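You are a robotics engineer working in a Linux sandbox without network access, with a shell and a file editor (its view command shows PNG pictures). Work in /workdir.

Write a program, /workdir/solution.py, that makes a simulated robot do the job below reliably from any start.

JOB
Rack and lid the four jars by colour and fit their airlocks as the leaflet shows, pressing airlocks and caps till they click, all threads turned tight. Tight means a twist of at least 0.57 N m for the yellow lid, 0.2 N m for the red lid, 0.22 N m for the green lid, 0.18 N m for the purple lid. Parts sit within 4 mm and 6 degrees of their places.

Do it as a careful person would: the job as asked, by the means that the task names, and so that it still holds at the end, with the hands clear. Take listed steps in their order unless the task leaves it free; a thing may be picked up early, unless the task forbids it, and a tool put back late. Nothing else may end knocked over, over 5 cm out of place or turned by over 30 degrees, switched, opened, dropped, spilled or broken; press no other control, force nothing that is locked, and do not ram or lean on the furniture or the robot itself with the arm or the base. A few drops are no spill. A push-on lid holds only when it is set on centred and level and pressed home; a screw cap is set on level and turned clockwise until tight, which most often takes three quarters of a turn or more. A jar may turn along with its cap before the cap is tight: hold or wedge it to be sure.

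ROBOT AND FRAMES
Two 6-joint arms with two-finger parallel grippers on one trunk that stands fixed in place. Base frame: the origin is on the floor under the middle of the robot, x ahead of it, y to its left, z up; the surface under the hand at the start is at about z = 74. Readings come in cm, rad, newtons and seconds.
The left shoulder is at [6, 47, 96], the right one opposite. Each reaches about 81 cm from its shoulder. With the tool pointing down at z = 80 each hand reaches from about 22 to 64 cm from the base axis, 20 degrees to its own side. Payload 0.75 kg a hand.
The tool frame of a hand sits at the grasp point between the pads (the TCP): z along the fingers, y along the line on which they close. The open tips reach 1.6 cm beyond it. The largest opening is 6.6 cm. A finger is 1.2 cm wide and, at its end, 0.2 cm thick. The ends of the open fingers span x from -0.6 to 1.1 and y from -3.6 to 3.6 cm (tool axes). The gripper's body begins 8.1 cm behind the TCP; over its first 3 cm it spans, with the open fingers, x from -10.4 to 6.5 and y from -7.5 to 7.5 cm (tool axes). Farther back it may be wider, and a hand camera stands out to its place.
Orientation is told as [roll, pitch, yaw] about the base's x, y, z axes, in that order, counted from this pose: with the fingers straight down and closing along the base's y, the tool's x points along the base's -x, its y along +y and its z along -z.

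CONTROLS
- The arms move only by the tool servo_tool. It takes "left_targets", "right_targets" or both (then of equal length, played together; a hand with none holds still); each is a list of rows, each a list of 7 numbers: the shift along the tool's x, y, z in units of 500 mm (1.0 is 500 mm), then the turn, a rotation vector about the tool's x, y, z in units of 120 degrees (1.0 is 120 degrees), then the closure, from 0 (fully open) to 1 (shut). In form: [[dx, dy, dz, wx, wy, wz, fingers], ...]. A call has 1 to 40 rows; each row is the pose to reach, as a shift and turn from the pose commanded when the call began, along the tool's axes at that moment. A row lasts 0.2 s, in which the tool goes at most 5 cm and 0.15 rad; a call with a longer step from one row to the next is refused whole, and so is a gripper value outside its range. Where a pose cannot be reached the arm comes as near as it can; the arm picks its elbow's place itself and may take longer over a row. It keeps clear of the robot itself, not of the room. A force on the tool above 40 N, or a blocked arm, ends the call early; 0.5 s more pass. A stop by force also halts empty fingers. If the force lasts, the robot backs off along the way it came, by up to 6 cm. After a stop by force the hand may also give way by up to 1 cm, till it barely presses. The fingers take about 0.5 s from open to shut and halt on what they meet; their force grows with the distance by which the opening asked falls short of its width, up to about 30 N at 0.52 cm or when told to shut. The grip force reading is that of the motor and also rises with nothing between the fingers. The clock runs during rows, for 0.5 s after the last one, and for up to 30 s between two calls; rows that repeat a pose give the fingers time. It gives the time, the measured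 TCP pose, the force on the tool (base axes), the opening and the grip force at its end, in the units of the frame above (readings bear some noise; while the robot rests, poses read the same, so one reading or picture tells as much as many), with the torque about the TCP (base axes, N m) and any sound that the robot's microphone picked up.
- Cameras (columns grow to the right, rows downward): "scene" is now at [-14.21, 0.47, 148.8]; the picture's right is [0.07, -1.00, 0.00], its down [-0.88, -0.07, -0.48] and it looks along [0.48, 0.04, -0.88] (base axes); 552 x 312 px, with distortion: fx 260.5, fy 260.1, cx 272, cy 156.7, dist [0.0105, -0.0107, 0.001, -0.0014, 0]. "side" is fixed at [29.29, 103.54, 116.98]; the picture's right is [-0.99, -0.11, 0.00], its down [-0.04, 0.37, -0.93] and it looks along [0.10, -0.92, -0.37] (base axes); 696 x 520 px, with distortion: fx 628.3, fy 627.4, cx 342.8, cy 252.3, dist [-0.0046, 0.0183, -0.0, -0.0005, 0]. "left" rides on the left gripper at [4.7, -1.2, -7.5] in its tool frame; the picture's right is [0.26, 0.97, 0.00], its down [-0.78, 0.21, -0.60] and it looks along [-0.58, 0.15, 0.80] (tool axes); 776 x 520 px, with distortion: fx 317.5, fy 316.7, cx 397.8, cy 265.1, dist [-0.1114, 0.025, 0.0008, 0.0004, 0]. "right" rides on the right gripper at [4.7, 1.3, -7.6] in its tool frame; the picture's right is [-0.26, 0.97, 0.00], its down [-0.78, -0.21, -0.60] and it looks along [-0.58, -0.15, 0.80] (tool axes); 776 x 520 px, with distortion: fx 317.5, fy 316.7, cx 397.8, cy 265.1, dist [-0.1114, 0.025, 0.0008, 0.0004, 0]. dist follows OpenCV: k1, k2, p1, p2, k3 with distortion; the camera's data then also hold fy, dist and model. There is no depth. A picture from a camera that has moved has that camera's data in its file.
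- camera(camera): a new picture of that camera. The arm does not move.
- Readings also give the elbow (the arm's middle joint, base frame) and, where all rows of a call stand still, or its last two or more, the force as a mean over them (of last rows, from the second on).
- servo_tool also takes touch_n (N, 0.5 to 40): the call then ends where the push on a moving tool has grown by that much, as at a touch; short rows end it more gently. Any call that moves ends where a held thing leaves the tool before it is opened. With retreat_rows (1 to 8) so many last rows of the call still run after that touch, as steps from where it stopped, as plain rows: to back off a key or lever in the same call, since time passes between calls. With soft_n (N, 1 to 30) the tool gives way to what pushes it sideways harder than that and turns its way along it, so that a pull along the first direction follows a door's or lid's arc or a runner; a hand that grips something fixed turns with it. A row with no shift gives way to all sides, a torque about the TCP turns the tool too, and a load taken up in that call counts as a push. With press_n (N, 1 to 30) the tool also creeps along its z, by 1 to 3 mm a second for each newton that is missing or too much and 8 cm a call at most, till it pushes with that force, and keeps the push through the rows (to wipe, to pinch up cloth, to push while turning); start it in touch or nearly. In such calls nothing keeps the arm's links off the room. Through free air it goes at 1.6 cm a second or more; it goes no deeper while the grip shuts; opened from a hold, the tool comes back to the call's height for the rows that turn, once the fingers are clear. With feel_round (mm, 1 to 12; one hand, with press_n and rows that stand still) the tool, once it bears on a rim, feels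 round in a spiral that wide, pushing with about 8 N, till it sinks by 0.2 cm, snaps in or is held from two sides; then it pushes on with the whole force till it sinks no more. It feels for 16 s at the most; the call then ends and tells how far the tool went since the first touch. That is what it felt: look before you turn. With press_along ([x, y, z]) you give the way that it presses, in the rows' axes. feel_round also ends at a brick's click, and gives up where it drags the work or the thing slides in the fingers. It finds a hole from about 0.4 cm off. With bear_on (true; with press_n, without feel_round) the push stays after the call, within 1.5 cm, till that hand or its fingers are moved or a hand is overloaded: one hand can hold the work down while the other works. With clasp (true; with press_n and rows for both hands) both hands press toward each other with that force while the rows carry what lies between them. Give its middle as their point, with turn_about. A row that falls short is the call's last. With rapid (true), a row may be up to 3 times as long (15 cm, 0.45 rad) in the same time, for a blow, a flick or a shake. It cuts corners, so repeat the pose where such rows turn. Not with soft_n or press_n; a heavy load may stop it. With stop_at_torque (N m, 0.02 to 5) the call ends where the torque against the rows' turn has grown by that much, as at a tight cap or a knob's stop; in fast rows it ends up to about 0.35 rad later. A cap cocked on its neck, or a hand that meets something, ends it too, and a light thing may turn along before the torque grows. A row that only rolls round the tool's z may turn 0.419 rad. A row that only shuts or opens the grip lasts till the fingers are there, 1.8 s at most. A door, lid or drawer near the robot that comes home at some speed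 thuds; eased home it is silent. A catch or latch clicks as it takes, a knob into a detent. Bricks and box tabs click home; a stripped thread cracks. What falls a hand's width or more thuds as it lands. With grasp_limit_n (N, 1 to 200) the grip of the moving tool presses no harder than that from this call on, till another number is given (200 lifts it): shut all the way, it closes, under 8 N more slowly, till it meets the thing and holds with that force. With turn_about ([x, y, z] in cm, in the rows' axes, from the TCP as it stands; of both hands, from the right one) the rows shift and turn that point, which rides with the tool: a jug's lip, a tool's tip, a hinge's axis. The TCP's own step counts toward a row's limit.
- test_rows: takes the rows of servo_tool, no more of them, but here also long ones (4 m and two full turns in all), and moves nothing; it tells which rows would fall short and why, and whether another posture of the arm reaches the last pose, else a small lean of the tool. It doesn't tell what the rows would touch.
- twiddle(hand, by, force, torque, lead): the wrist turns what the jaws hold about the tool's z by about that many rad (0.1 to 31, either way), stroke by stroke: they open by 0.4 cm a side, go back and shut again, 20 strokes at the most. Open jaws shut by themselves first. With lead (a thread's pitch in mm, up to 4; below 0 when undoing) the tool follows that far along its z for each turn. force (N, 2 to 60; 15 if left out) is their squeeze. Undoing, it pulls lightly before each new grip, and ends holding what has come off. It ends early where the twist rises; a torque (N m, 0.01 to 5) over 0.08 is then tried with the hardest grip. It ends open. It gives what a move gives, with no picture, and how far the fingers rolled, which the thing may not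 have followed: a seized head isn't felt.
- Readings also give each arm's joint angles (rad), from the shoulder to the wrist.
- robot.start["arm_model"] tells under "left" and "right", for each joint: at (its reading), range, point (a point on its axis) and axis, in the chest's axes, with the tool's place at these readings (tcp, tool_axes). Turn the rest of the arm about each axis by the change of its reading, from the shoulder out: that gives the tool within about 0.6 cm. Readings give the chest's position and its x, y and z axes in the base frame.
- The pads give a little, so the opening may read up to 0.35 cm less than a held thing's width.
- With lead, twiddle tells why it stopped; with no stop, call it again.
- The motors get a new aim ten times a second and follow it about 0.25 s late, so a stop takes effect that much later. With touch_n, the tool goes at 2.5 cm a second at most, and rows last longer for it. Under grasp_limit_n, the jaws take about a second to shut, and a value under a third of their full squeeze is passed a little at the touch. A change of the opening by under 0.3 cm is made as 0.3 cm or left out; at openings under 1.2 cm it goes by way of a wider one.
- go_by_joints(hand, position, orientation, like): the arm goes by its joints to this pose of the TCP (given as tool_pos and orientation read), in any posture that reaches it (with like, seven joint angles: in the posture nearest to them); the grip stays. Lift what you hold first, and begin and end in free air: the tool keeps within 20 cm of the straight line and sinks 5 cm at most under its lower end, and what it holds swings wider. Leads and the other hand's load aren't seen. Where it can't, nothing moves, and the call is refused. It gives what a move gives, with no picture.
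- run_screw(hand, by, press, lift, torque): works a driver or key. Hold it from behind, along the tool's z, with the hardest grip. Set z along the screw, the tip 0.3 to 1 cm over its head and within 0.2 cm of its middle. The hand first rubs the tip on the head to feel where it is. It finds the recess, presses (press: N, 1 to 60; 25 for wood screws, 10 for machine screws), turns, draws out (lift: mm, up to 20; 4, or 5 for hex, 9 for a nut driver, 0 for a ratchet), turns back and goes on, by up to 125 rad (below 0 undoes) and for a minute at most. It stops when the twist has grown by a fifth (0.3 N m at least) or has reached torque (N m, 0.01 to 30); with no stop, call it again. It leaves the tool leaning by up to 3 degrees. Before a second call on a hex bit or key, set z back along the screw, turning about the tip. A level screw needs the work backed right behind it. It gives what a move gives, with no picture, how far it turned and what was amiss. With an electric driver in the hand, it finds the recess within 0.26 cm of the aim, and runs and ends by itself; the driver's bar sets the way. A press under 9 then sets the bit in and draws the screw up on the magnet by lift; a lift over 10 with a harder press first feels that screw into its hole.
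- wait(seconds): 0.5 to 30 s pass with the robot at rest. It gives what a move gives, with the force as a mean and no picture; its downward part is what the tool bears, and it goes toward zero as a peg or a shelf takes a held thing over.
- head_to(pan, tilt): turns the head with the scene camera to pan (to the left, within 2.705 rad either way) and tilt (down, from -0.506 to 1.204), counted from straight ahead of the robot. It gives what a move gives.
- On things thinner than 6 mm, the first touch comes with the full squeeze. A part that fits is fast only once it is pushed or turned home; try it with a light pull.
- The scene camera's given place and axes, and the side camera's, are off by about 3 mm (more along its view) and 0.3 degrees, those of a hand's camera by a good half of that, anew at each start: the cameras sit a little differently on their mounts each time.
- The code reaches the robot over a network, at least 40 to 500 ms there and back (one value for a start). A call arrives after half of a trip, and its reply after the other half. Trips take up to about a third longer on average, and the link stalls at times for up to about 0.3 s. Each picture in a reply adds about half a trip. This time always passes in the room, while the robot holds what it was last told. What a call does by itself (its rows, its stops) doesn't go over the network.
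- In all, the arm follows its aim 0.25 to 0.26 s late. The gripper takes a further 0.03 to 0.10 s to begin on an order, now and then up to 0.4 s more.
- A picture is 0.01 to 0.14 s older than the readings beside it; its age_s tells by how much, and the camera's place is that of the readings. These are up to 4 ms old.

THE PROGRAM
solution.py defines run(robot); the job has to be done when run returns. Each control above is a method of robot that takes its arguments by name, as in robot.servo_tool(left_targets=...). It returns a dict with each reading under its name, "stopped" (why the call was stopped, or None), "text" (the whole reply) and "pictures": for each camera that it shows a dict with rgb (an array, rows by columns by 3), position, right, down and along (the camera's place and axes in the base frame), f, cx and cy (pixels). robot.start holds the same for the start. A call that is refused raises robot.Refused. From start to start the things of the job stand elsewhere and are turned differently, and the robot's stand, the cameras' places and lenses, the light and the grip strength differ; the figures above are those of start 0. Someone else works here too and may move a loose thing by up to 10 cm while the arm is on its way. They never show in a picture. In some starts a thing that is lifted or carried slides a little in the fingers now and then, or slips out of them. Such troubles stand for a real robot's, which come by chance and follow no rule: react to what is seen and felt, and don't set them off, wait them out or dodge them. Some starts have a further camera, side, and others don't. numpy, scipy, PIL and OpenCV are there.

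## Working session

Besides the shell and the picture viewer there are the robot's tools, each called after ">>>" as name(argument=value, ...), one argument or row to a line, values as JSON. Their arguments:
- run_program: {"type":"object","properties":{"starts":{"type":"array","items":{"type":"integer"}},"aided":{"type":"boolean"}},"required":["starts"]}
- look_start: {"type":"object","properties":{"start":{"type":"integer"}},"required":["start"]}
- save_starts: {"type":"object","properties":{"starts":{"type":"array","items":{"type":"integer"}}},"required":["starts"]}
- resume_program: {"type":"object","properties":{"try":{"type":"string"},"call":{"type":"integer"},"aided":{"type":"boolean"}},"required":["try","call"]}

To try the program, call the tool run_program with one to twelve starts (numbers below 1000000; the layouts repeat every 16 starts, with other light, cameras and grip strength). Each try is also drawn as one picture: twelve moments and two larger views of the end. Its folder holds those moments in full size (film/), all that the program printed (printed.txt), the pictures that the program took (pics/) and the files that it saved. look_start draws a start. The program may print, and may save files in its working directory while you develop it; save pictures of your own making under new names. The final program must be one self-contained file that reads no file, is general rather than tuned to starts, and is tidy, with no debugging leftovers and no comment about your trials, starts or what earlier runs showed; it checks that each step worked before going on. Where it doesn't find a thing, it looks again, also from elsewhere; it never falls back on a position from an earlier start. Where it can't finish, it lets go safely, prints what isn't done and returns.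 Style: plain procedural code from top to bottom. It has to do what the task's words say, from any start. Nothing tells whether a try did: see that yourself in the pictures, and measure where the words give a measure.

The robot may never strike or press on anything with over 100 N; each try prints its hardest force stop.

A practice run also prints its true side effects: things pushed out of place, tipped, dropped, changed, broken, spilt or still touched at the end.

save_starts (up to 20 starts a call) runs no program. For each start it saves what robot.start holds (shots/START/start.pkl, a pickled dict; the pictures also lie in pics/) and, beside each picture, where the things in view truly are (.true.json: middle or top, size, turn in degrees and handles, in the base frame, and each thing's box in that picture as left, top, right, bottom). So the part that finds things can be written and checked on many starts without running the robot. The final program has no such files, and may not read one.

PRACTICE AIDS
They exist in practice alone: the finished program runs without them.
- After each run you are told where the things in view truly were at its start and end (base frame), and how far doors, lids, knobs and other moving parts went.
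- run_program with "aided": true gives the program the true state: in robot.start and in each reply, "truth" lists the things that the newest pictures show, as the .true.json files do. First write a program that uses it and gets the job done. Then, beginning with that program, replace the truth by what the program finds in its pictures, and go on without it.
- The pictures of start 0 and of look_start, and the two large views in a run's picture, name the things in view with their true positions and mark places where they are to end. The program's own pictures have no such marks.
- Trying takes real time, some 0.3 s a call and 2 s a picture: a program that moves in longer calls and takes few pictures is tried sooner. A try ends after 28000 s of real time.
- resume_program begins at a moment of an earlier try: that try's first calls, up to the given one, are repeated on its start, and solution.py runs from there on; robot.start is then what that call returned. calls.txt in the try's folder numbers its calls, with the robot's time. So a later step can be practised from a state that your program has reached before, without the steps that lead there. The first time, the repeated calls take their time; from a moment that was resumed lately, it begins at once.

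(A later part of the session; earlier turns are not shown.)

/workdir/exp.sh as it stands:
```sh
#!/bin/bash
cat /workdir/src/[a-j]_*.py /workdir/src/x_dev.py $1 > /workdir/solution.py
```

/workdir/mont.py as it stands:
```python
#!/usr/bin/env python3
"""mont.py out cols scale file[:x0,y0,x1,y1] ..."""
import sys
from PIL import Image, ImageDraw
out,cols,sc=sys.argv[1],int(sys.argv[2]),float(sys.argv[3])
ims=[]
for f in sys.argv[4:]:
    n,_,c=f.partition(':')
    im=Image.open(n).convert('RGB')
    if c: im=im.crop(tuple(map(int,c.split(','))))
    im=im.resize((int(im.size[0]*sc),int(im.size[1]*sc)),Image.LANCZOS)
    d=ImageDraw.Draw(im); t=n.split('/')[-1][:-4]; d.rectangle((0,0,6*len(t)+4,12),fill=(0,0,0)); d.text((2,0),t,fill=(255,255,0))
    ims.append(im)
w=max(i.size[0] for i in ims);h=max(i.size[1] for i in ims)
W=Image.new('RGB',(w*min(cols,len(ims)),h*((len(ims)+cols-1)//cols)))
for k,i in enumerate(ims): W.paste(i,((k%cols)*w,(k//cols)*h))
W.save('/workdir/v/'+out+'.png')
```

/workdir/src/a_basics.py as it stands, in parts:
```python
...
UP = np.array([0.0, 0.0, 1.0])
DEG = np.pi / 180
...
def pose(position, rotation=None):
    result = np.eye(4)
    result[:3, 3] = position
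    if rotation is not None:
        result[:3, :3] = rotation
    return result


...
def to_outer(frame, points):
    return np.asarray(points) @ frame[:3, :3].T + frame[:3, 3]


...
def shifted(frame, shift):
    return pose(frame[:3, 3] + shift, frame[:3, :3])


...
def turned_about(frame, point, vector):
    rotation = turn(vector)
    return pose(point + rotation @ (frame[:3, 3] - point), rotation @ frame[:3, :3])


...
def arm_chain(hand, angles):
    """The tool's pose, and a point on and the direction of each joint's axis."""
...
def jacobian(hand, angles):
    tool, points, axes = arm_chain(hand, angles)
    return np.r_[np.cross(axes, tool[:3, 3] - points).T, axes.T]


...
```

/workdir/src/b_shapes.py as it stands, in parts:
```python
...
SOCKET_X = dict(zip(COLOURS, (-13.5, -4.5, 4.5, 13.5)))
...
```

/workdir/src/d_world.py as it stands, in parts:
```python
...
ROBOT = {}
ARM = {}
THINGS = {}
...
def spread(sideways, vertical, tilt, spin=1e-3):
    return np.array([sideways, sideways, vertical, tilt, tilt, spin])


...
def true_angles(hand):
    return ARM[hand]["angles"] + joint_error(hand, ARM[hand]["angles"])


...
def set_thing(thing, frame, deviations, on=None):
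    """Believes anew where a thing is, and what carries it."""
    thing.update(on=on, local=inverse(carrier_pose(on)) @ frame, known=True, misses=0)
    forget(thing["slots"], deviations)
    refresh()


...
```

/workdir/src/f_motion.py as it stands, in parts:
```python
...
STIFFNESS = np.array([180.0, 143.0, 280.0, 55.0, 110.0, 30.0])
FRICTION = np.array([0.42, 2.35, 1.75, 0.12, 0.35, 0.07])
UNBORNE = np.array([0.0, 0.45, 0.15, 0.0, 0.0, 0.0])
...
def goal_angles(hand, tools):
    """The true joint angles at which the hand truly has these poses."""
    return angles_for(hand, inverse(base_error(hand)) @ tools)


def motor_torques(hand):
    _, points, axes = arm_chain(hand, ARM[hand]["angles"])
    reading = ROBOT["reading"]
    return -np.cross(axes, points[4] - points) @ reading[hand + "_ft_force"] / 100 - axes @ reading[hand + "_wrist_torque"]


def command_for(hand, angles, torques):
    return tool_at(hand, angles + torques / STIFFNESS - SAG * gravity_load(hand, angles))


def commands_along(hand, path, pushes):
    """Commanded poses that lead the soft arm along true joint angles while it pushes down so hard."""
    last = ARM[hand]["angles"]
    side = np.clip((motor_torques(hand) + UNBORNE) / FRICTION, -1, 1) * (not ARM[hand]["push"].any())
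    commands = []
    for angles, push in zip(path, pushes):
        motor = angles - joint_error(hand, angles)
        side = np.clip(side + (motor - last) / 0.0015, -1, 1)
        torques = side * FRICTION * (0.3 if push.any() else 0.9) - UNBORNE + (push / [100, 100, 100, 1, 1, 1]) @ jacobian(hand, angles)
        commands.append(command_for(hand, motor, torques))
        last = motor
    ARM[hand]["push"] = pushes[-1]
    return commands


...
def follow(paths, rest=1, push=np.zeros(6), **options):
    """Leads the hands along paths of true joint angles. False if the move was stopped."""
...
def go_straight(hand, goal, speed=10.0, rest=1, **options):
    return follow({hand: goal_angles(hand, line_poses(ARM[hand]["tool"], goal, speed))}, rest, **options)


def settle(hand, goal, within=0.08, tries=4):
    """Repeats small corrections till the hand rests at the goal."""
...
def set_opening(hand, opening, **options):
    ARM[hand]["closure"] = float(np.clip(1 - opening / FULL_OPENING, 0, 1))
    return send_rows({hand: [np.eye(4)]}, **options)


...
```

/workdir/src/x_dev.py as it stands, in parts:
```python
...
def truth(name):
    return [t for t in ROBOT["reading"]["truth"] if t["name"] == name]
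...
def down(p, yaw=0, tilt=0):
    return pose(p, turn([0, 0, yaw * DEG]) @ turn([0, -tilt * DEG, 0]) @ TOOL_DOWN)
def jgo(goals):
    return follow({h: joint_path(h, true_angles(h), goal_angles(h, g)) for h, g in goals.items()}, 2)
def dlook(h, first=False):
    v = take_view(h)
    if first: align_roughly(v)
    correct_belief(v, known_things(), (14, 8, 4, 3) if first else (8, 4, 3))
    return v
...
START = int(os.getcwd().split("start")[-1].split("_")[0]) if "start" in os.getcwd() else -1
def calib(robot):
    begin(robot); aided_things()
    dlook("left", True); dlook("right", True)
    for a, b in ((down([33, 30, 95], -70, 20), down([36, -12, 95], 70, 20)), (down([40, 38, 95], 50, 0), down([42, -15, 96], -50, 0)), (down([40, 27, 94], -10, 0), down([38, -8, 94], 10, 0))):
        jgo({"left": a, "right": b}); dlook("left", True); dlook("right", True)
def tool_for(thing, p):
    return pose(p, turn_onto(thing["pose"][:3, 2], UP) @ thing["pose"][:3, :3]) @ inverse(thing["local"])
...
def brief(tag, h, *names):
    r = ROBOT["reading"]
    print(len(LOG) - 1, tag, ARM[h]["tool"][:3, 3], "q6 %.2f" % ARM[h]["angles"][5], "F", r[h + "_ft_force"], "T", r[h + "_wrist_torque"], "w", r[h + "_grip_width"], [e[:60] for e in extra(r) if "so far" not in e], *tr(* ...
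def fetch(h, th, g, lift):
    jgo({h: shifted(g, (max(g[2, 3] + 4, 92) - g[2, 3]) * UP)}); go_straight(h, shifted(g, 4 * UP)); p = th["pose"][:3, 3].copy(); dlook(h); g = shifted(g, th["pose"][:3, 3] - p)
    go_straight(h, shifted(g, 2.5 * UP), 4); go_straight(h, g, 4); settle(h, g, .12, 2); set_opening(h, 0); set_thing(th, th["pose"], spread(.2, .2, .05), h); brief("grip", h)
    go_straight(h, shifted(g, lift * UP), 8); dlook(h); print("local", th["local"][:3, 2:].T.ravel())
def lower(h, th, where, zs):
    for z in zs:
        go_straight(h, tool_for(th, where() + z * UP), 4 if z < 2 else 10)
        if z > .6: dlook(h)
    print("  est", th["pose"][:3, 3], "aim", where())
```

```bash
cd /workdir && head -3 runs/008_start0/printed.txt | cut -c1-150; grep -E "wedge 0.6|leant|wedge 1.0 | turn" runs/008_start32/printed.txt | head -11| cut -c1-200; echo; sed -n '/^.. up/,/^133/p' runs/008_start48/printed.txt | sed -e 's/(\[61[^)]*)//; s/(\[42[^)]*)//g; s/(\[37[^)]*)//' | cut -c1-185; P=runs/008_start48/pics; ./mont.py a 7 1.5 $(ls $P/*side.png | tail -7 | sed 's/$/:290,110,430,340/'); ./mont.py b 3 0.9 $(ls $P/*right.png | tail -24 | sed -n '6p;8p;14p;16p;22p;24p' | sed 's/$/:150,0,650,380/')
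```

```text
13 hooked [41.94 -0.82 78.1 ] q6 0.19 F [-4.1, -4.0, 3.2] T [0.14, -0.18, 0.04] w 0.58 [] ([41.4, 13.1, 75.8], -85.0, 0)
14 dragged [32.58 -0.68 79.2 ] q6 0.50 F [11.8, 11.6, 3.3] T [-0.21, 0.11, -0.12] w 0.51 [] ([34.1, 13.0, 75.8], -89.0, 0)
14 dragged [32.66 26.4  78.31] q6 -0.32 F [14.0, -6.0, 0.2] T [0.16, 0.31, -0.01] w 0.54 [] ([34.1, 13.0, 75.8], -89.0, 0)
59 turn [34.09 26.18 86.81] q6 0.49 F [4.3, -0.9, 8.2] T [-0.08, 0.15, 0.19] w 5.1 [] ([34.0, 26.3, 86.0], 145.0, 0) ([34.1, 26.3, 80.5], -100.0, 0)
60 turn [33.95 26.37 86.64] q6 2.70 F [6.4, -5.9, 8.8] T [-0.07, -0.5, 0.05] w 5.1 [] ([34.0, 26.3, 85.9], 19.0, 0) ([34.1, 26.3, 80.5], -100.0, 0)
66 turn [34.23 26.19 86.45] q6 -0.01 F [2.5, -1.3, 9.5] T [0.16, 0.1, 0.02] w 5.15 [] ([34.0, 26.3, 85.8], -119.0, 1) ([34.1, 26.4, 80.5], -122.0, 1)
67 turn [33.71 26.32 85.98] q6 2.37 F [3.8, -3.9, 14.4] T [-0.4, -0.29, 0.44] w 5.08 [] ([33.9, 26.3, 85.7], 110.0, 1) ([34.0, 26.3, 80.5], -177.0, 1)
74 leant [34.39 27.35 86.51] q6 -0.92 F [12.2, -8.4, -0.1] T [0.35, 0.21, -0.07] w 5.17 [] ([34.1, 27.2, 85.8], 110.0, 5) ([34.1, 26.7, 80.7], -177.0, 5) ([33.6, 12.9, 75.8], -90.0, 0)
75 wedge 0.6 t6 0.18 [34.44 27.44 86.53] q6 -0.92 F [-1.0, -6.5, 26.4] T [-0.7, 0.25, 0.17] w 5.17 [] ([34.1, 27.2, 85.8], 110.0, 5) ([34.1, 26.7, 80.7], -177.0, 5) ([33.6, 12.9, 75.8], -90.0, 0)
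76 wedge 0.6 t6 0.65 [34.39 27.56 86.49] q6 -0.83 F [2.5, -10.7, 27.1] T [-0.64, 0.43, 0.63] w 5.17 [] ([34.0, 27.4, 85.8], 105.0, 5) ([34.0, 26.9, 80.7], 178.0, 5) ([33.6, 12.9, 75.8], -90.0, 0)
77 wedge 0.6 t6 0.51 [34.38 27.59 86.48] q6 -0.74 F [-2.1, -11.0, 20.7] T [-0.86, -0.2, 0.53] w 5.17 [] ([34.0, 27.4, 85.8], 100.0, 5) ([34.0, 27.0, 80.7], 173.0, 5) ([33.6, 13.0, 75.8], -90.0, 0)
78 wedge 0.6 t6 0.87 [34.34 27.79 86.48] q6 -0.65 F [-0.9, -7.1, 26.2] T [-0.54, 0.35, 0.86] w 5.17 [] ([34.0, 27.7, 85.8], 94.0, 5) ([33.9, 27.3, 80.7], 168.0, 5) ([33.5, 13.3, 75.8], -90.0, 0)
80 wedge 1.0 t6 0.23 [34.25 27.96 86.45] q6 -0.64 F [-4.1, -10.3, 17.9] T [-1.07, -0.35, 0.26] w 5.17 [] ([33.9, 27.9, 85.8], 93.0, 4) ([33.9, 27.5, 80.7], 167.0, 5) ([33.4, 13.5, 75.8], -90.0, 0)
81 wedge 1.0 t6 0.88 [34.31 28.14 86.37] q6 -0.57 F [-2.0, -9.9, 25.6] T [-1.04, -0.01, 0.89] w 5.17 [] ([33.9, 28.1, 85.8], 89.0, 5) ([33.9, 27.7, 80.7], 164.0, 5) ([33.4, 13.8, 75.8], -90.0, 0)

71 up [34.63  8.3  92.38] q6 2.37 F [1.3, -0.7, -7.6] T [-0.23, -0.27, -0.05] w 6.58 [] ([34.3, 8.4, 85.7], 105.0, 0) ([34.3, 8.4, 80.5], -176.0, 0) ([33.8, 12.9, 75.8], -88.0, 0)
80 grip [ 48.09 -12.37  82.74] q6 -0.23 F [4.2, 2.1, 7.0] T [-0.33, 0.34, 0.0] w 3.01 []
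local [-0.49  0.   -0.87  1.34 -0.03  2.63]
  est [34.29  8.44 91.19] aim [34.31  8.46 91.18]
90 over [34.16  8.36 94.21] q6 0.45 F [-0.8, -5.3, -6.6] T [0.21, -0.17, 0.12] w 3.01 [] ([34.2, 8.3, 91.2], -90.0, 1)  ([34.3, 8.4, 85.7], 105.0, 0)
93 down 0.6 [34.23  8.4  93.7 ] q6 0.45 F [1.1, 4.4, 6.2] T [-0.36, 0.03, -0.08] w 3.01 [] ([34.3, 8.4, 90.7], -90.0, 0)  ([34.3, 8.4, 85.7], 105.0, 0)
94 down 1.2 [34.24  8.3  93.37] q6 0.46 F [2.4, 4.1, 5.9] T [-0.3, 0.15, -0.1] w 3.01 [] ([34.3, 8.3, 90.4], -90.0, 0)  ([34.3, 8.4, 85.7], 105.0, 0)
95 down 1.8 [34.28  8.4  92.61] q6 0.47 F [2.1, 3.2, 5.6] T [-0.31, 0.17, -0.09] w 3.01 [] ([34.3, 8.4, 89.7], -90.0, 0)  ([34.3, 8.4, 85.7], 105.0, 0)
96 push 5 [34.03  8.18 92.07] q6 0.48 F [-1.1, -8.4, 1.3] T [0.33, -0.05, 0.1] w 3.01 [] ([34.0, 8.1, 89.1], -90.0, 1)  ([34.1, 8.1, 85.7], 104.0, 2)
97 push 10 [34.39  8.32 91.81] q6 0.49 F [0.9, 0.5, 13.0] T [0.3, 0.04, 0.06] w 3.01 [] ([34.4, 8.3, 88.8], -91.0, 0)  ([34.4, 8.4, 85.7], 104.0, 0)
98 push 15 [34.25  8.14 91.73] q6 0.50 F [1.4, -0.8, 15.2] T [0.46, -0.23, 0.13] w 3.01 ['heard: snap'] ([34.3, 8.2, 88.8], -91.0, 1)  ([34.3, 8.2, 85.7], 104.0, 1)
99 push 20 [34.3   8.13 91.74] q6 0.50 F [-5.2, -14.9, 22.8] T [0.47, -0.39, 0.16] w 3.01 [] ([34.3, 8.2, 88.8], -91.0, 1)  ([34.3, 8.2, 85.7], 104.0, 1)
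100 push 25 [34.21  8.19 91.71] q6 0.51 F [1.1, 6.0, 2.3] T [-0.23, 0.34, -0.04] w 3.01 ['stopped in row 5 (right hand): the force on the tool passed '] ([34.3, 8.2, 88.8], -92.0, 1)  (
101 push 0 [34.15  8.42 91.74] q6 0.52 F [-6.4, -20.2, -2.5] T [0.25, 0.0, 0.12] w 3.01 [] ([34.2, 8.4, 88.8], -92.0, 1)  ([34.2, 8.5, 85.7], 104.0, 1)
105 up [33.93  8.45 96.22] q6 0.48 F [0.3, -0.3, -8.0] T [0.25, -0.16, 0.04] w 6.01 [] ([34.4, 8.6, 88.7], -92.0, 0)  ([34.4, 8.6, 85.7], 104.0, 0)
[[-0.   -0.01  1.  ]
 [34.33  8.61 88.76]]
114 grip [ 26.81 -10.79  78.84] q6 1.54 F [-2.2, 0.2, 5.6] T [-0.18, -0.18, -0.17] w 2.05 []
local [-0.53  0.   -0.85  0.33 -0.08  2.29]
  est [34.49  8.56 95.2 ] aim [34.39  8.6  94.95]
124 over [33.78  7.94 97.26] q6 0.46 F [0.1, 3.6, 5.2] T [-0.28, 0.16, -0.11] w 2.05 []   ([34.2, 8.4, 95.3], 173.0, 3)  ([34.4, 8.6, 85.7], 104.0, 0)
127 down 0.6 [33.79  7.94 96.41] q6 0.47 F [0.4, 2.7, 6.0] T [-0.32, 0.18, -0.1] w 2.05 []   ([34.2, 8.4, 94.4], 173.0, 3)  ([34.4, 8.6, 85.7], 104.0, 0)
128 down 1.2 [33.75  8.03 95.93] q6 0.48 F [1.4, 4.6, 4.3] T [-0.3, 0.09, -0.16] w 2.05 []   ([34.2, 8.5, 93.9], 173.0, 3)  ([34.4, 8.6, 85.7], 104.0, 0)
129 down 1.6 [33.56  8.01 95.45] q6 0.49 F [1.9, 3.8, 5.2] T [-0.28, 0.19, -0.11] w 2.05 []   ([34.0, 8.5, 93.5], 173.0, 3)  ([34.3, 8.6, 85.7], 104.0, 0)
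133 up [ 33.36   8.01 100.1 ] q6 0.44 F [-0.9, -0.1, -8.4] T [0.22, -0.19, 0.05] w 6.05 []   ([34.5, 8.6, 90.2], 179.0, 0)  ([34.4, 8.6, 85.7], 104.0, 0)
```

View /workdir/v/a.png

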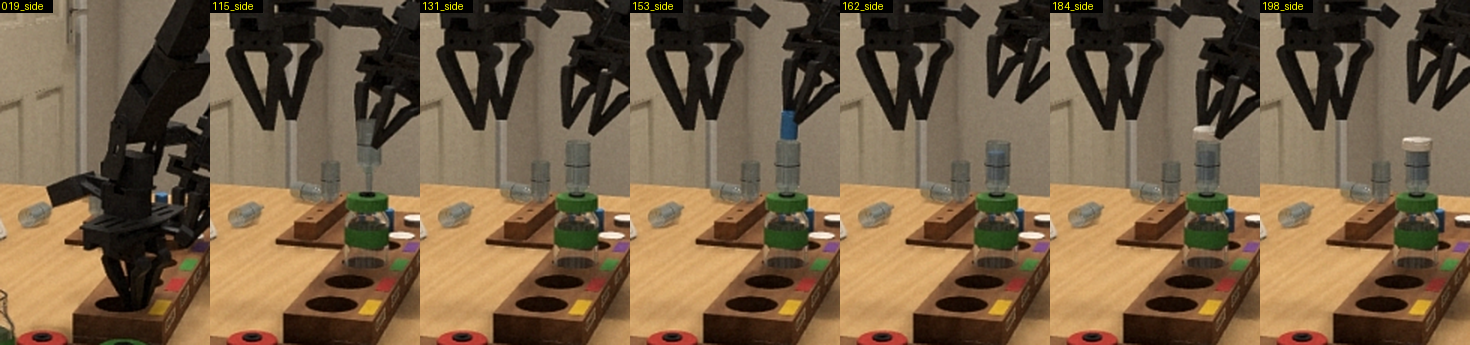

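View /workdir/v/b.png

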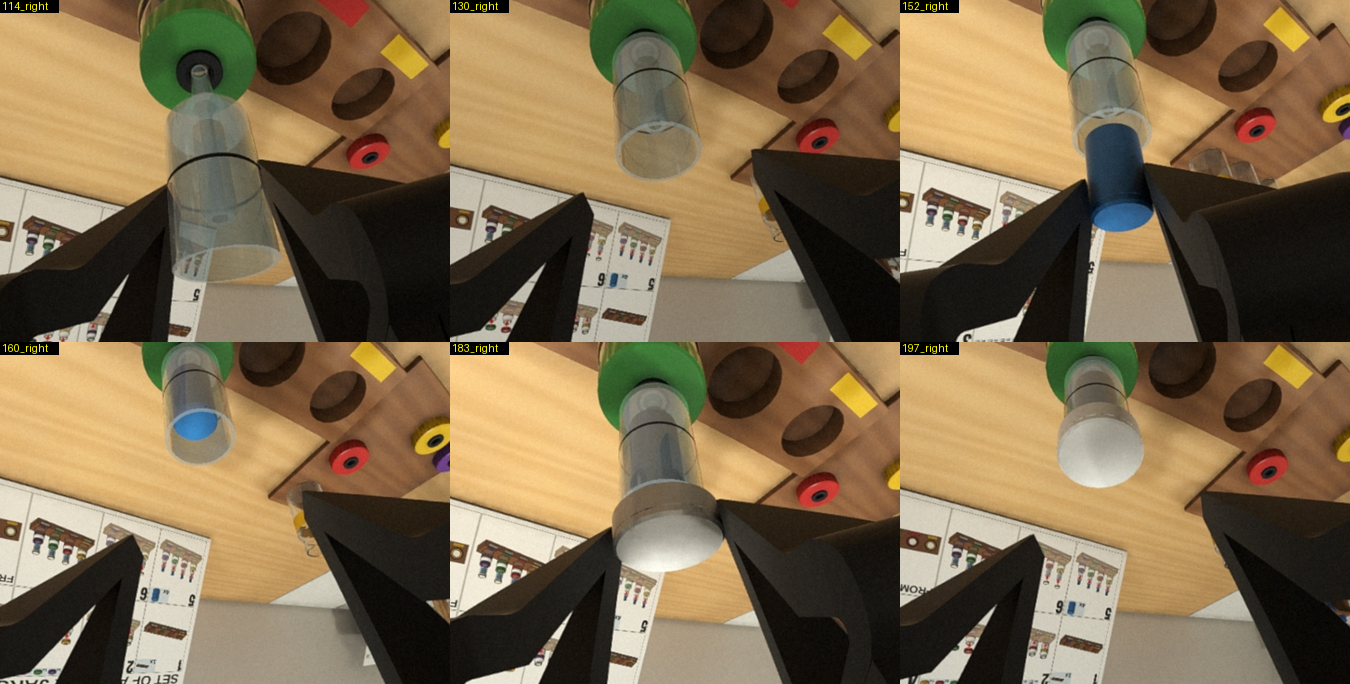

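```bash
cd /workdir && python3 - <<'E'
p='/workdir/src/f_motion.py';s=open(p).read()
a=s.index('def motor_torques');b=s.index('def command_for')
s=s[:a]+'''def push_torques(hand, angles, push):
    """push is a force (N) and a moment (N m) that the tool exerts."""
    return (push / [100, 100, 100, 1, 1, 1]) @ jacobian(hand, angles)


def motor_torques(hand):
    angles, push = ARM[hand]["angles"], ARM[hand]["push"]
    _, points, axes = arm_chain(hand, angles)
    rest = np.r_[ROBOT["reading"][hand + "_ft_force"], ROBOT["reading"][hand + "_wrist_torque"]] + push
    return push_torques(hand, angles, push) - np.cross(axes, points[4] - points) @ rest[:3] / 100 - axes @ rest[3:]


'''+s[b:]
s=s.replace('''side * FRICTION * (0.3 if push.any() else 0.9) - UNBORNE + (push / [100, 100, 100, 1, 1, 1]) @ jacobian(hand, angles)''','''push_torques(hand, angles, push) if push.any() else side * FRICTION - UNBORNE''').replace('[0.42, 2.35, 1.75, 0.12, 0.35, 0.07]','[0.38, 2.2, 1.55, 0.11, 0.33, 0.06]')
open(p,'w').write(s)
E
cat > ex/e5.py <<'E'
def dn(f): return np.r_[0, 0, -f, 0, 0, 0.]
def experiment(robot):
    calib(robot); h = "left"; V = START // 16; col = "yellow" if V < 4 else "red"
    rack = THINGS["rack"]; jar = THINGS[col + " jar"]; N = col + " banded jar"; L = col + " lid"; lid = THINGS[L]; R = "jar rack"
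    jgo({"right": down([30, -30, 100], 30)})
    fetch(h, jar, down(jar["pose"][:3, 3] + [0, 0, 5.6], 0), 14)
    seat = lambda: to_outer(rack["pose"], [SOCKET_X[col], .6, 1.8 + 5.5])
    go_straight(h, tool_for(jar, seat() + 11 * UP), 15); lower(h, jar, seat, (3, 1.2, .4))
    go_straight(h, tool_for(jar, seat() - 2.6 * UP), 3); brief("in", h, N)
    set_opening(h, 6.6); set_thing(jar, pose(seat() - 2.6 * UP), spread(.1, .02, .003), "rack")
    go_straight(h, shifted(ARM[h]["tool"], 4 * UP)); dlook(h)
    fetch(h, lid, down(lid["pose"][:3, 3] + [0, 0, .9], 60 if V < 4 else 0), 15)
    top = lambda: to_outer(jar["pose"], [0, 0, 5.5 + .95])
    lower(h, lid, top, (3, 1.2, .5, .1))
    go_straight(h, tool_for(lid, top() - .7 * UP), 2); brief("on", h, L, N)
    axis = top()
    def spin(by, push, **kw):
        g = tool_for(lid, np.r_[axis[:2], lid["pose"][2, 3]]); n = int(abs(by) / .12) + 1
        follow({h: goal_angles(h, np.array([turned_about(g, axis, [0, 0, -by * (i + 1) / n]) for i in range(n)]))}, 2, dn(push), **kw)
    def regrip(q6):
        spin(0, 1); set_opening(h, 6.2); spin(q6 - ARM[h]["angles"][5], 0); t = truth(L)[0]["centre"]; axis[:] = t
        settle(h, tool_for(lid, axis - .4 * UP), .15, 3); set_opening(h, 0); brief("shut", h, L, N)
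    spin(0, 8); spin(2.6 - ARM[h]["angles"][5], 12); regrip(-2.6); spin(5.2, 14); brief("turn", h, L, N)
    if V >= 4: regrip(-1); spin(1.5, 14); brief("turn", h, L, N)
    for tilt, P, F, M in [[(0, 20, 0, 0), (0, 32, 0, 0), (0, 30, 9, -.6)], [(4, 32, 0, .4), (4, 32, 4, 0)], [(8, 32, 2, 0), (8, 20, 2, 0)], [(12, 30, 1, 0), (12, 20, 2, .3)], [(5, 25, 3, 0), (10, 32, 3, .3)]][V]:
        regrip(ARM[h]["angles"][0] - .3)
        lean = -rack["pose"][:3, 0]; about = np.cross(UP, lean); pivot = axis - 8.1 * UP
        go_straight(h, shifted(turned_about(ARM[h]["tool"], pivot, about * tilt * DEG), .04 * tilt * UP), 2, push=dn(2))
        w = np.r_[lean * F - P * UP, about * M]; g = ARM[h]["tool"]; q = goal_angles(h, g)
        follow({h: [q] * 4}, 2, w); brief("pressed %s" % ((tilt, P, F, M),), h, L, N, R)
        for tq in (.25, .35, .45, .55, .65, .75, .9, 1.1):
            q[5] = true_angles(h)[5]; a = q[5]
            ok = not follow({h: [q + [0, 0, 0, 0, 0, .02 * (i + 1)] for i in range(16)]}, 0, w, stop_at_torque=tq)
            brief("  %.2f %s %.2f" % (tq, ok, true_angles(h)[5] - a), h, L, N, R)
            if not ok: break
            q[5] = true_angles(h)[5]; follow({h: [q] * 4}, 1, w)
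        robot.camera(camera="side")
        follow({h: [true_angles(h)] * 3}, 1, dn(3)); spin(0, 3)
    set_opening(h, 6.6); go_straight(h, shifted(ARM[h]["tool"], 6 * UP)); brief("up", h, L, N, R)
    print("." * 3000)
E
./exp.sh ex/e5.py
```

```text
(no output)
```

>>> run_program(
  starts=[0,16,32,48,64],
  aided=true,
)

```text
start 0: the program ran to its end; ended at 216 s after 107 calls; force stops 14, the hardest at 42 N; side effects: none; picture: runs/009_start0/film.png
truly, at the start (base frame, cm): jar rack middle [41.4, 13.1, 75.8], turned -85.0 degrees; yellow banded jar middle [48.4, 37.2, 80.5], turned -90.0 degrees; blue float middle [42.7, -20.2, 76.7], turned 79.0 degrees; red banded jar middle [49.5, 55.4, 80.5], turned -96.0 degrees; blue float middle [37.7, -18.7, 76.7], turned -24.0 degrees; green banded jar middle [39.6, 52.8, 80.5], turned -90.0 degrees; blue float middle [27.3, -10.5, 76.7], turned 173.0 degrees; purple banded jar middle [48.4, 45.0, 80.5], turned -90.0 degrees; blue float middle [42.5, -29.2, 76.7], turned -116.0 degrees; yellow lid middle [30.8, 45.0, 75.9], turned -90.0 degrees; clear airlock middle [48.1, -12.3, 79.8], turned -90.0 degrees; white dust cap middle [34.1, -12.3, 75.6], turned -90.0 degrees; red lid middle [39.6, 37.2, 75.9], turned -90.0 degrees; clear airlock middle [61.0, -22.1, 75.6], turned 172.0 degrees; white dust cap middle [29.6, -18.1, 75.6], turned -90.0 degrees; green lid middle [30.8, 37.2, 75.9], turned -90.0 degrees
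truly, at the end (base frame, cm): jar rack middle [41.3, 13.2, 75.8], turned -85.0 degrees; yellow banded jar middle [40.8, 26.6, 80.5], turned 93.0 degrees; blue float middle [42.7, -20.2, 76.7], turned 79.0 degrees; red banded jar middle [49.3, 55.5, 80.5], turned -97.0 degrees; blue float middle [37.7, -18.7, 76.7], turned -24.0 degrees; green banded jar middle [39.4, 53.0, 80.5], turned -91.0 degrees; blue float middle [27.3, -10.5, 76.7], turned 173.0 degrees; purple banded jar middle [48.0, 45.1, 80.5], turned -91.0 degrees; blue float middle [42.5, -29.2, 76.7], turned -116.0 degrees; yellow lid middle [40.8, 26.6, 85.7], turned 15.0 degrees; clear airlock middle [48.1, -12.3, 79.8], turned -90.0 degrees; white dust cap middle [34.1, -12.3, 75.6], turned -90.0 degrees; red lid middle [39.2, 37.4, 75.9], turned -91.0 degrees; clear airlock middle [61.0, -22.1, 75.6], turned 172.0 degrees; white dust cap middle [29.6, -18.1, 75.6], turned -90.0 degrees; green lid middle [30.4, 37.5, 75.9], turned -91.0 degrees
.......................................................................................................................................................................................................................................................................................................................................................................................................................................................................................................................................................................................................................................................................................................................................................................................................................................................................................................................................................................................................................................................................................................................................................................................................................................................................................................................................................................................................................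............................................................................................................................................................................................................................................................................................................................................................................................................................................................................................................................................................................................................................................................................................................................................................................................................................................................................................................................................................................................................................................................................................................................................................................

start 16: the program ran to its end; ended at 157 s after 82 calls; force stops 0; side effects: none; picture: runs/009_start16/film.png
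truly, at the start (base frame, cm): jar rack middle [41.4, 13.1, 75.8], turned -85.0 degrees; yellow banded jar middle [48.4, 37.2, 80.5], turned -90.0 degrees; blue float middle [42.7, -20.2, 76.7], turned 79.0 degrees; red banded jar middle [49.5, 55.4, 80.5], turned -96.0 degrees; blue float middle [37.7, -18.7, 76.7], turned -25.0 degrees; green banded jar middle [39.6, 52.8, 80.5], turned -90.0 degrees; blue float middle [27.3, -10.5, 76.7], turned 173.0 degrees; purple banded jar middle [48.4, 45.0, 80.5], turned -90.0 degrees; blue float middle [42.5, -29.2, 76.7], turned -116.0 degrees; yellow lid middle [30.8, 45.0, 75.9], turned -90.0 degrees; clear airlock middle [48.1, -12.3, 79.8], turned -90.0 degrees; white dust cap middle [34.1, -12.3, 75.6], turned -90.0 degrees; red lid middle [39.6, 37.2, 75.9], turned -90.0 degrees; clear airlock middle [61.0, -22.1, 75.6], turned 172.0 degrees; white dust cap middle [29.6, -18.1, 75.6], turned -90.0 degrees; green lid middle [30.8, 37.2, 75.9], turned -90.0 degrees
truly, at the end (base frame, cm): jar rack middle [41.2, 13.3, 75.8], turned -85.0 degrees; yellow banded jar middle [40.4, 26.8, 80.5], turned 145.0 degrees; blue float middle [42.7, -20.2, 76.7], turned 79.0 degrees; red banded jar middle [49.5, 55.4, 80.5], turned -96.0 degrees; blue float middle [37.7, -18.7, 76.7], turned -25.0 degrees; green banded jar middle [39.6, 52.8, 80.5], turned -90.0 degrees; blue float middle [27.3, -10.5, 76.7], turned 173.0 degrees; purple banded jar middle [48.4, 45.0, 80.5], turned -90.0 degrees; blue float middle [42.5, -29.2, 76.7], turned -116.0 degrees; yellow lid middle [40.4, 26.8, 85.7], turned 71.0 degrees; clear airlock middle [48.1, -12.3, 79.8], turned -90.0 degrees; white dust cap middle [34.1, -12.3, 75.6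], turned -90.0 degrees; red lid middle [39.6, 37.2, 75.9], turned -90.0 degrees; clear airlock middle [61.0, -22.1, 75.6], turned 172.0 degrees; white dust cap middle [29.6, -18.1, 75.6], turned -90.0 degrees; green lid middle [30.8, 37.2, 75.9], turned -90.0 degrees
...................................................................................................................................................................................................................................................................................................................................................................................................................................................................................................................................................................................................................................................................................................................................................................................................................................................................................................................................................................................................................................................................................................................................................................................................................................................................................................................................................................................................................................................................................................................................................................................................................................................................................................................................................................................................................................................................................................................................................................................................................................................................................................................................................................................................................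................................................................................................................................................................................................................................................................................................................................................................................

start 32: the program ran to its end; ended at 183 s after 101 calls; force stops 17, the hardest at 40 N; side effects: none; picture: runs/009_start32/film.png
truly, at the start (base frame, cm): jar rack middle [41.4, 13.1, 75.8], turned -85.0 degrees; yellow banded jar middle [48.4, 37.2, 80.5], turned -90.0 degrees; blue float middle [42.7, -20.2, 76.7], turned 79.0 degrees; red banded jar middle [49.5, 55.4, 80.5], turned -96.0 degrees; blue float middle [37.7, -18.7, 76.7], turned -25.0 degrees; green banded jar middle [39.6, 52.8, 80.5], turned -90.0 degrees; blue float middle [27.3, -10.5, 76.7], turned 173.0 degrees; purple banded jar middle [48.4, 45.0, 80.5], turned -90.0 degrees; blue float middle [42.5, -29.2, 76.7], turned -116.0 degrees; yellow lid middle [30.8, 45.0, 75.9], turned -90.0 degrees; clear airlock middle [48.1, -12.3, 79.8], turned -90.0 degrees; white dust cap middle [34.1, -12.3, 75.6], turned -90.0 degrees; red lid middle [39.6, 37.2, 75.9], turned -90.0 degrees; clear airlock middle [61.0, -22.1, 75.6], turned 172.0 degrees; white dust cap middle [29.6, -18.1, 75.6], turned -90.0 degrees; green lid middle [30.8, 37.2, 75.9], turned -90.0 degrees
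truly, at the end (base frame, cm): jar rack middle [41.4, 13.2, 75.8], turned -85.0 degrees; yellow banded jar middle [40.8, 26.8, 80.5], turned 117.0 degrees; blue float middle [42.7, -20.2, 76.7], turned 79.0 degrees; red banded jar middle [49.5, 55.4, 80.5], turned -96.0 degrees; blue float middle [37.7, -18.7, 76.7], turned -25.0 degrees; green banded jar middle [39.6, 52.8, 80.5], turned -90.0 degrees; blue float middle [27.3, -10.5, 76.7], turned 173.0 degrees; purple banded jar middle [48.4, 45.0, 80.5], turned -90.0 degrees; blue float middle [42.5, -29.2, 76.7], turned -116.0 degrees; yellow lid middle [40.8, 26.8, 85.7], turned 42.0 degrees; clear airlock middle [48.1, -12.3, 79.8], turned -90.0 degrees; white dust cap middle [34.1, -12.3, 75.6], turned -90.0 degrees; red lid middle [39.6, 37.2, 75.9], turned -90.0 degrees; clear airlock middle [61.0, -22.1, 75.6], turned 172.0 degrees; white dust cap middle [29.6, -18.1, 75.6], turned -90.0 degrees; green lid middle [30.8, 37.2, 75.9], turned -90.0 degrees
......................................................................................................................................................................................................................................................................................................................................................................................................................................................................................................................................................................................................................................................................................................................................................................................................................................................................................................................................................................................................................................................................................................................................................................................................................................................................................................................................................................................................................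.............................................................................................................................................................................................................................................................................................................................................................................................................................................................................................................................................................................................................................................................................................................................................................................................................................................................................................................................................................................................................................................................................................................................................................................

start 48: the program ran to its end; ended at 150 s after 84 calls; force stops 17, the hardest at 40 N; side effects: lock lid0 is still touched; picture: runs/009_start48/film.png
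truly, at the start (base frame, cm): jar rack middle [41.4, 13.1, 75.8], turned -85.0 degrees; yellow banded jar middle [48.4, 37.2, 80.5], turned -90.0 degrees; blue float middle [42.7, -20.2, 76.7], turned 79.0 degrees; red banded jar middle [49.5, 55.4, 80.5], turned -96.0 degrees; blue float middle [37.7, -18.7, 76.7], turned -25.0 degrees; green banded jar middle [39.6, 52.8, 80.5], turned -90.0 degrees; blue float middle [27.3, -10.5, 76.7], turned 173.0 degrees; purple banded jar middle [48.4, 45.0, 80.5], turned -90.0 degrees; blue float middle [42.5, -29.2, 76.7], turned -116.0 degrees; yellow lid middle [30.8, 45.0, 75.9], turned -90.0 degrees; clear airlock middle [48.1, -12.3, 79.8], turned -90.0 degrees; white dust cap middle [34.1, -12.3, 75.6], turned -90.0 degrees; red lid middle [39.6, 37.2, 75.9], turned -90.0 degrees; clear airlock middle [61.0, -22.1, 75.6], turned 172.0 degrees; white dust cap middle [29.6, -18.1, 75.6], turned -90.0 degrees; green lid middle [30.8, 37.2, 75.9], turned -90.0 degrees
truly, at the end (base frame, cm): jar rack middle [41.4, 13.1, 75.8], turned -85.0 degrees; yellow banded jar middle [40.7, 27.4, 80.8], turned 144.0 degrees; blue float middle [42.7, -20.2, 76.7], turned 79.0 degrees; red banded jar middle [49.5, 55.4, 80.5], turned -96.0 degrees; blue float middle [37.7, -18.7, 76.7], turned -25.0 degrees; green banded jar middle [39.6, 52.8, 80.5], turned -90.0 degrees; blue float middle [27.3, -10.5, 76.7], turned 173.0 degrees; purple banded jar middle [48.4, 45.0, 80.5], turned -90.0 degrees; blue float middle [42.5, -29.2, 76.7], turned -116.0 degrees; yellow lid middle [40.6, 28.4, 85.9], turned 67.0 degrees; clear airlock middle [48.1, -12.3, 79.8], turned -90.0 degrees; white dust cap middle [34.1, -12.3, 75.6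], turned -90.0 degrees; red lid middle [39.6, 37.2, 75.9], turned -90.0 degrees; clear airlock middle [61.0, -22.1, 75.6], turned 172.0 degrees; white dust cap middle [29.6, -18.1, 75.6], turned -90.0 degrees; green lid middle [30.8, 37.2, 75.9], turned -90.0 degrees
.4, 80.8], 157.0, 11) ([41.4, 13.1, 75.8], -85.0, 0)
72   0.55 True 0.07 [40.6  28.5  86.23] q6 -0.33 F [-1.0, 0.8, 0.8] T [0.0, -0.12, 0.0] w 5.08 ['stopped in row 6 (left hand): the force on the tool passed i'] ([40.6, 28.4, 85.9], 84.0, 11) ([40.7, 27.4, 80.8], 154.0, 11) ([41.4, 13.1, 75.8], -85.0, 0)
74   0.65 True 0.06 [40.6  28.48 86.22] q6 -0.27 F [-0.4, 0.1, 0.5] T [-0.01, -0.11, -0.02] w 5.08 ['stopped in row 6 (left hand): the force on the tool passed i'] ([40.6, 28.4, 85.9], 80.0, 11) ([40.7, 27.4, 80.8], 151.0, 11) ([41.4, 13.1, 75.8], -85.0, 0)
76   0.75 True 0.06 [40.6  28.46 86.2 ] q6 -0.20 F [0.2, 0.7, -0.3] T [-0.01, -0.1, -0.03] w 5.08 ['stopped in row 7 (left hand): the force on the tool passed i'] ([40.6, 28.3, 85.9], 76.0, 11) ([40.7, 27.4, 80.8], 150.0, 11) ([41.4, 13.1, 75.8], -85.0, 0)
78   0.90 True 0.12 [40.62 28.51 86.19] q6 -0.08 F [-0.7, 0.9, 1.1] T [-0.01, -0.09, -0.04] w 5.08 ['stopped in row 10 (left hand): the force on the tool passed '] ([40.6, 28.4, 85.9], 69.0, 11) ([40.7, 27.4, 80.8], 145.0, 11) ([41.4, 13.1, 75.8], -85.0, 0)
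80   1.10 True 0.04 [40.64 28.46 86.17] q6 -0.04 F [-1.1, -0.2, 0.7] T [-0.09, -0.18, -0.02] w 5.08 ['stopped in row 6 (left hand): the force on the tool passed i'] ([40.7, 28.4, 85.9], 67.0, 11) ([40.7, 27.4, 80.8], 143.0, 11) ([41.4, 13.1, 75.8], -85.0, 0)
Traceback (most recent call last):
  File "solution.py", line 867, in run
    experiment(logged(robot))
    ~~~~~~~~~~^^^^^^^^^^^^^^^
  File "solution.py", line 931, in experiment
    follow({h: [true_angles(h)] * 3}, 1, dn(3)); spin(0, 3)
                                                 ~~~~^^^^^^
  File "solution.py", line 912, in spin
    follow({h: goal_angles(h, np.array([turned_about(g, axis, [0, 0, -by * (i + 1) / n]) for i in range(n)]))}, 2, dn(push), **kw)
    ~~~~~~^^^^^^^^^^^^^^^^^^^^^^^^^^^^^^^^^^^^^^^^^^^^^^^^^^^^^^^^^^^^^^^^^^^^^^^^^^^^^^^^^^^^^^^^^^^^^^^^^^^^^^^^^^^^^^^^^^^^^^^^
  File "solution.py", line 786, in follow
    if send_rows(steps, **options)["stopped"]:
       ~~~~~~~~~^^^^^^^^^^^^^^^^^^
  File "solution.py", line 770, in send_rows
    reading = ROBOT["robot"].servo_tool(**targets, **options)
  File "solution.py", line 835, in call
    r = getattr(robot, name)(**kw)
Refused: row 1 steps farther than a row can; nothing moved

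start 64: the program ran to its end; ended at 195 s after 109 calls; force stops 17, the hardest at 50 N; side effects: lock lid1 is still touched; picture: runs/009_start64/film.png
truly, at the start (base frame, cm): jar rack middle [41.4, 13.1, 75.8], turned -85.0 degrees; yellow banded jar middle [48.4, 37.2, 80.5], turned -90.0 degrees; blue float middle [42.7, -20.2, 76.7], turned 79.0 degrees; red banded jar middle [49.5, 55.4, 80.5], turned -96.0 degrees; blue float middle [37.7, -18.7, 76.7], turned -25.0 degrees; green banded jar middle [39.6, 52.8, 80.5], turned -90.0 degrees; blue float middle [27.3, -10.5, 76.7], turned 173.0 degrees; purple banded jar middle [48.4, 45.0, 80.5], turned -90.0 degrees; blue float middle [42.5, -29.2, 76.7], turned -116.0 degrees; yellow lid middle [30.8, 45.0, 75.9], turned -90.0 degrees; clear airlock middle [48.1, -12.3, 79.8], turned -90.0 degrees; white dust cap middle [34.1, -12.3, 75.6], turned -90.0 degrees; red lid middle [39.6, 37.2, 75.9], turned -90.0 degrees; clear airlock middle [61.0, -22.1, 75.6], turned 172.0 degrees; white dust cap middle [29.6, -18.1, 75.6], turned -90.0 degrees; green lid middle [30.8, 37.2, 75.9], turned -90.0 degrees
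truly, at the end (base frame, cm): jar rack middle [40.8, 11.8, 75.8], turned -86.0 degrees; yellow banded jar middle [48.4, 37.2, 80.5], turned -90.0 degrees; blue float middle [42.7, -20.2, 76.7], turned 79.0 degrees; red banded jar middle [41.1, 14.5, 81.1], turned -100.0 degrees; blue float middle [37.7, -18.7, 76.7], turned -25.0 degrees; green banded jar middle [39.6, 52.8, 80.5], turned -90.0 degrees; blue float middle [27.3, -10.5, 76.7], turned 173.0 degrees; purple banded jar middle [48.4, 45.0, 80.5], turned -90.0 degrees; blue float middle [42.5, -29.2, 76.7], turned -116.0 degrees; yellow lid middle [30.8, 45.0, 75.9], turned -90.0 degrees; clear airlock middle [48.1, -12.3, 79.8], turned -90.0 degrees; white dust cap middle [34.1, -12.3, 75.6], turned -90.0 degrees; red lid middle [58.6, 25.4, 75.4], turned 148.0 degrees; clear airlock middle [61.0, -22.1, 75.6], turned 172.0 degrees; white dust cap middle [29.6, -18.1, 75.6], turned -90.0 degrees; green lid middle [30.8, 37.2, 75.9], turned -90.0 degrees
 81.1], -100.0, 30) ([40.8, 11.8, 75.8], -86.0, 0)
97   0.55 True 0.04 [58.62 25.59 76.29] q6 -0.38 F [-1.9, 1.9, 3.2] T [0.11, 0.02, 0.04] w 5.19 ['stopped in row 5 (left hand): the force on the tool passed i'] ([58.6, 25.5, 75.4], 152.0, 10) ([41.1, 14.5, 81.1], -100.0, 30) ([40.8, 11.8, 75.8], -86.0, 0)
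99   0.65 True 0.04 [58.55 25.59 76.3 ] q6 -0.35 F [-2.2, 1.1, 2.6] T [0.09, 0.19, -0.02] w 5.19 ['stopped in row 5 (left hand): the force on the tool passed i'] ([58.6, 25.5, 75.4], 150.0, 10) ([41.1, 14.5, 81.1], -100.0, 30) ([40.8, 11.8, 75.8], -86.0, 0)
101   0.75 True 0.05 [58.52 25.58 76.3 ] q6 -0.32 F [-0.5, 0.9, 2.0] T [0.08, 0.06, 0.05] w 5.19 ['stopped in row 5 (left hand): the force on the tool passed i'] ([58.5, 25.5, 75.4], 149.0, 10) ([41.1, 14.5, 81.1], -100.0, 30) ([40.8, 11.8, 75.8], -86.0, 0)
103   0.90 True 0.03 [58.5  25.58 76.29] q6 -0.31 F [-1.3, 1.5, 2.1] T [0.03, 0.01, 0.05] w 5.19 ['stopped in row 5 (left hand): the force on the tool passed i'] ([58.5, 25.5, 75.4], 148.0, 10) ([41.1, 14.5, 81.1], -100.0, 30) ([40.8, 11.8, 75.8], -86.0, 0)
105   1.10 True 0.03 [58.5  25.57 76.29] q6 -0.29 F [-0.8, 1.0, 1.3] T [0.1, 0.13, 0.01] w 5.19 ['stopped in row 5 (left hand): the force on the tool passed i'] ([58.5, 25.4, 75.4], 147.0, 10) ([41.1, 14.5, 81.1], -100.0, 30) ([40.8, 11.8, 75.8], -86.0, 0)
Traceback (most recent call last):
  File "solution.py", line 867, in run
    experiment(logged(robot))
    ~~~~~~~~~~^^^^^^^^^^^^^^^
  File "solution.py", line 931, in experiment
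    follow({h: [true_angles(h)] * 3}, 1, dn(3)); spin(0, 3)
                                                 ~~~~^^^^^^
  File "solution.py", line 912, in spin
    follow({h: goal_angles(h, np.array([turned_about(g, axis, [0, 0, -by * (i + 1) / n]) for i in range(n)]))}, 2, dn(push), **kw)
    ~~~~~~^^^^^^^^^^^^^^^^^^^^^^^^^^^^^^^^^^^^^^^^^^^^^^^^^^^^^^^^^^^^^^^^^^^^^^^^^^^^^^^^^^^^^^^^^^^^^^^^^^^^^^^^^^^^^^^^^^^^^^^^
  File "solution.py", line 786, in follow
    if send_rows(steps, **options)["stopped"]:
       ~~~~~~~~~^^^^^^^^^^^^^^^^^^
  File "solution.py", line 770, in send_rows
    reading = ROBOT["robot"].servo_tool(**targets, **options)
  File "solution.py", line 835, in call
    r = getattr(robot, name)(**kw)
Refused: row 1 steps farther than a row can; nothing moved
```

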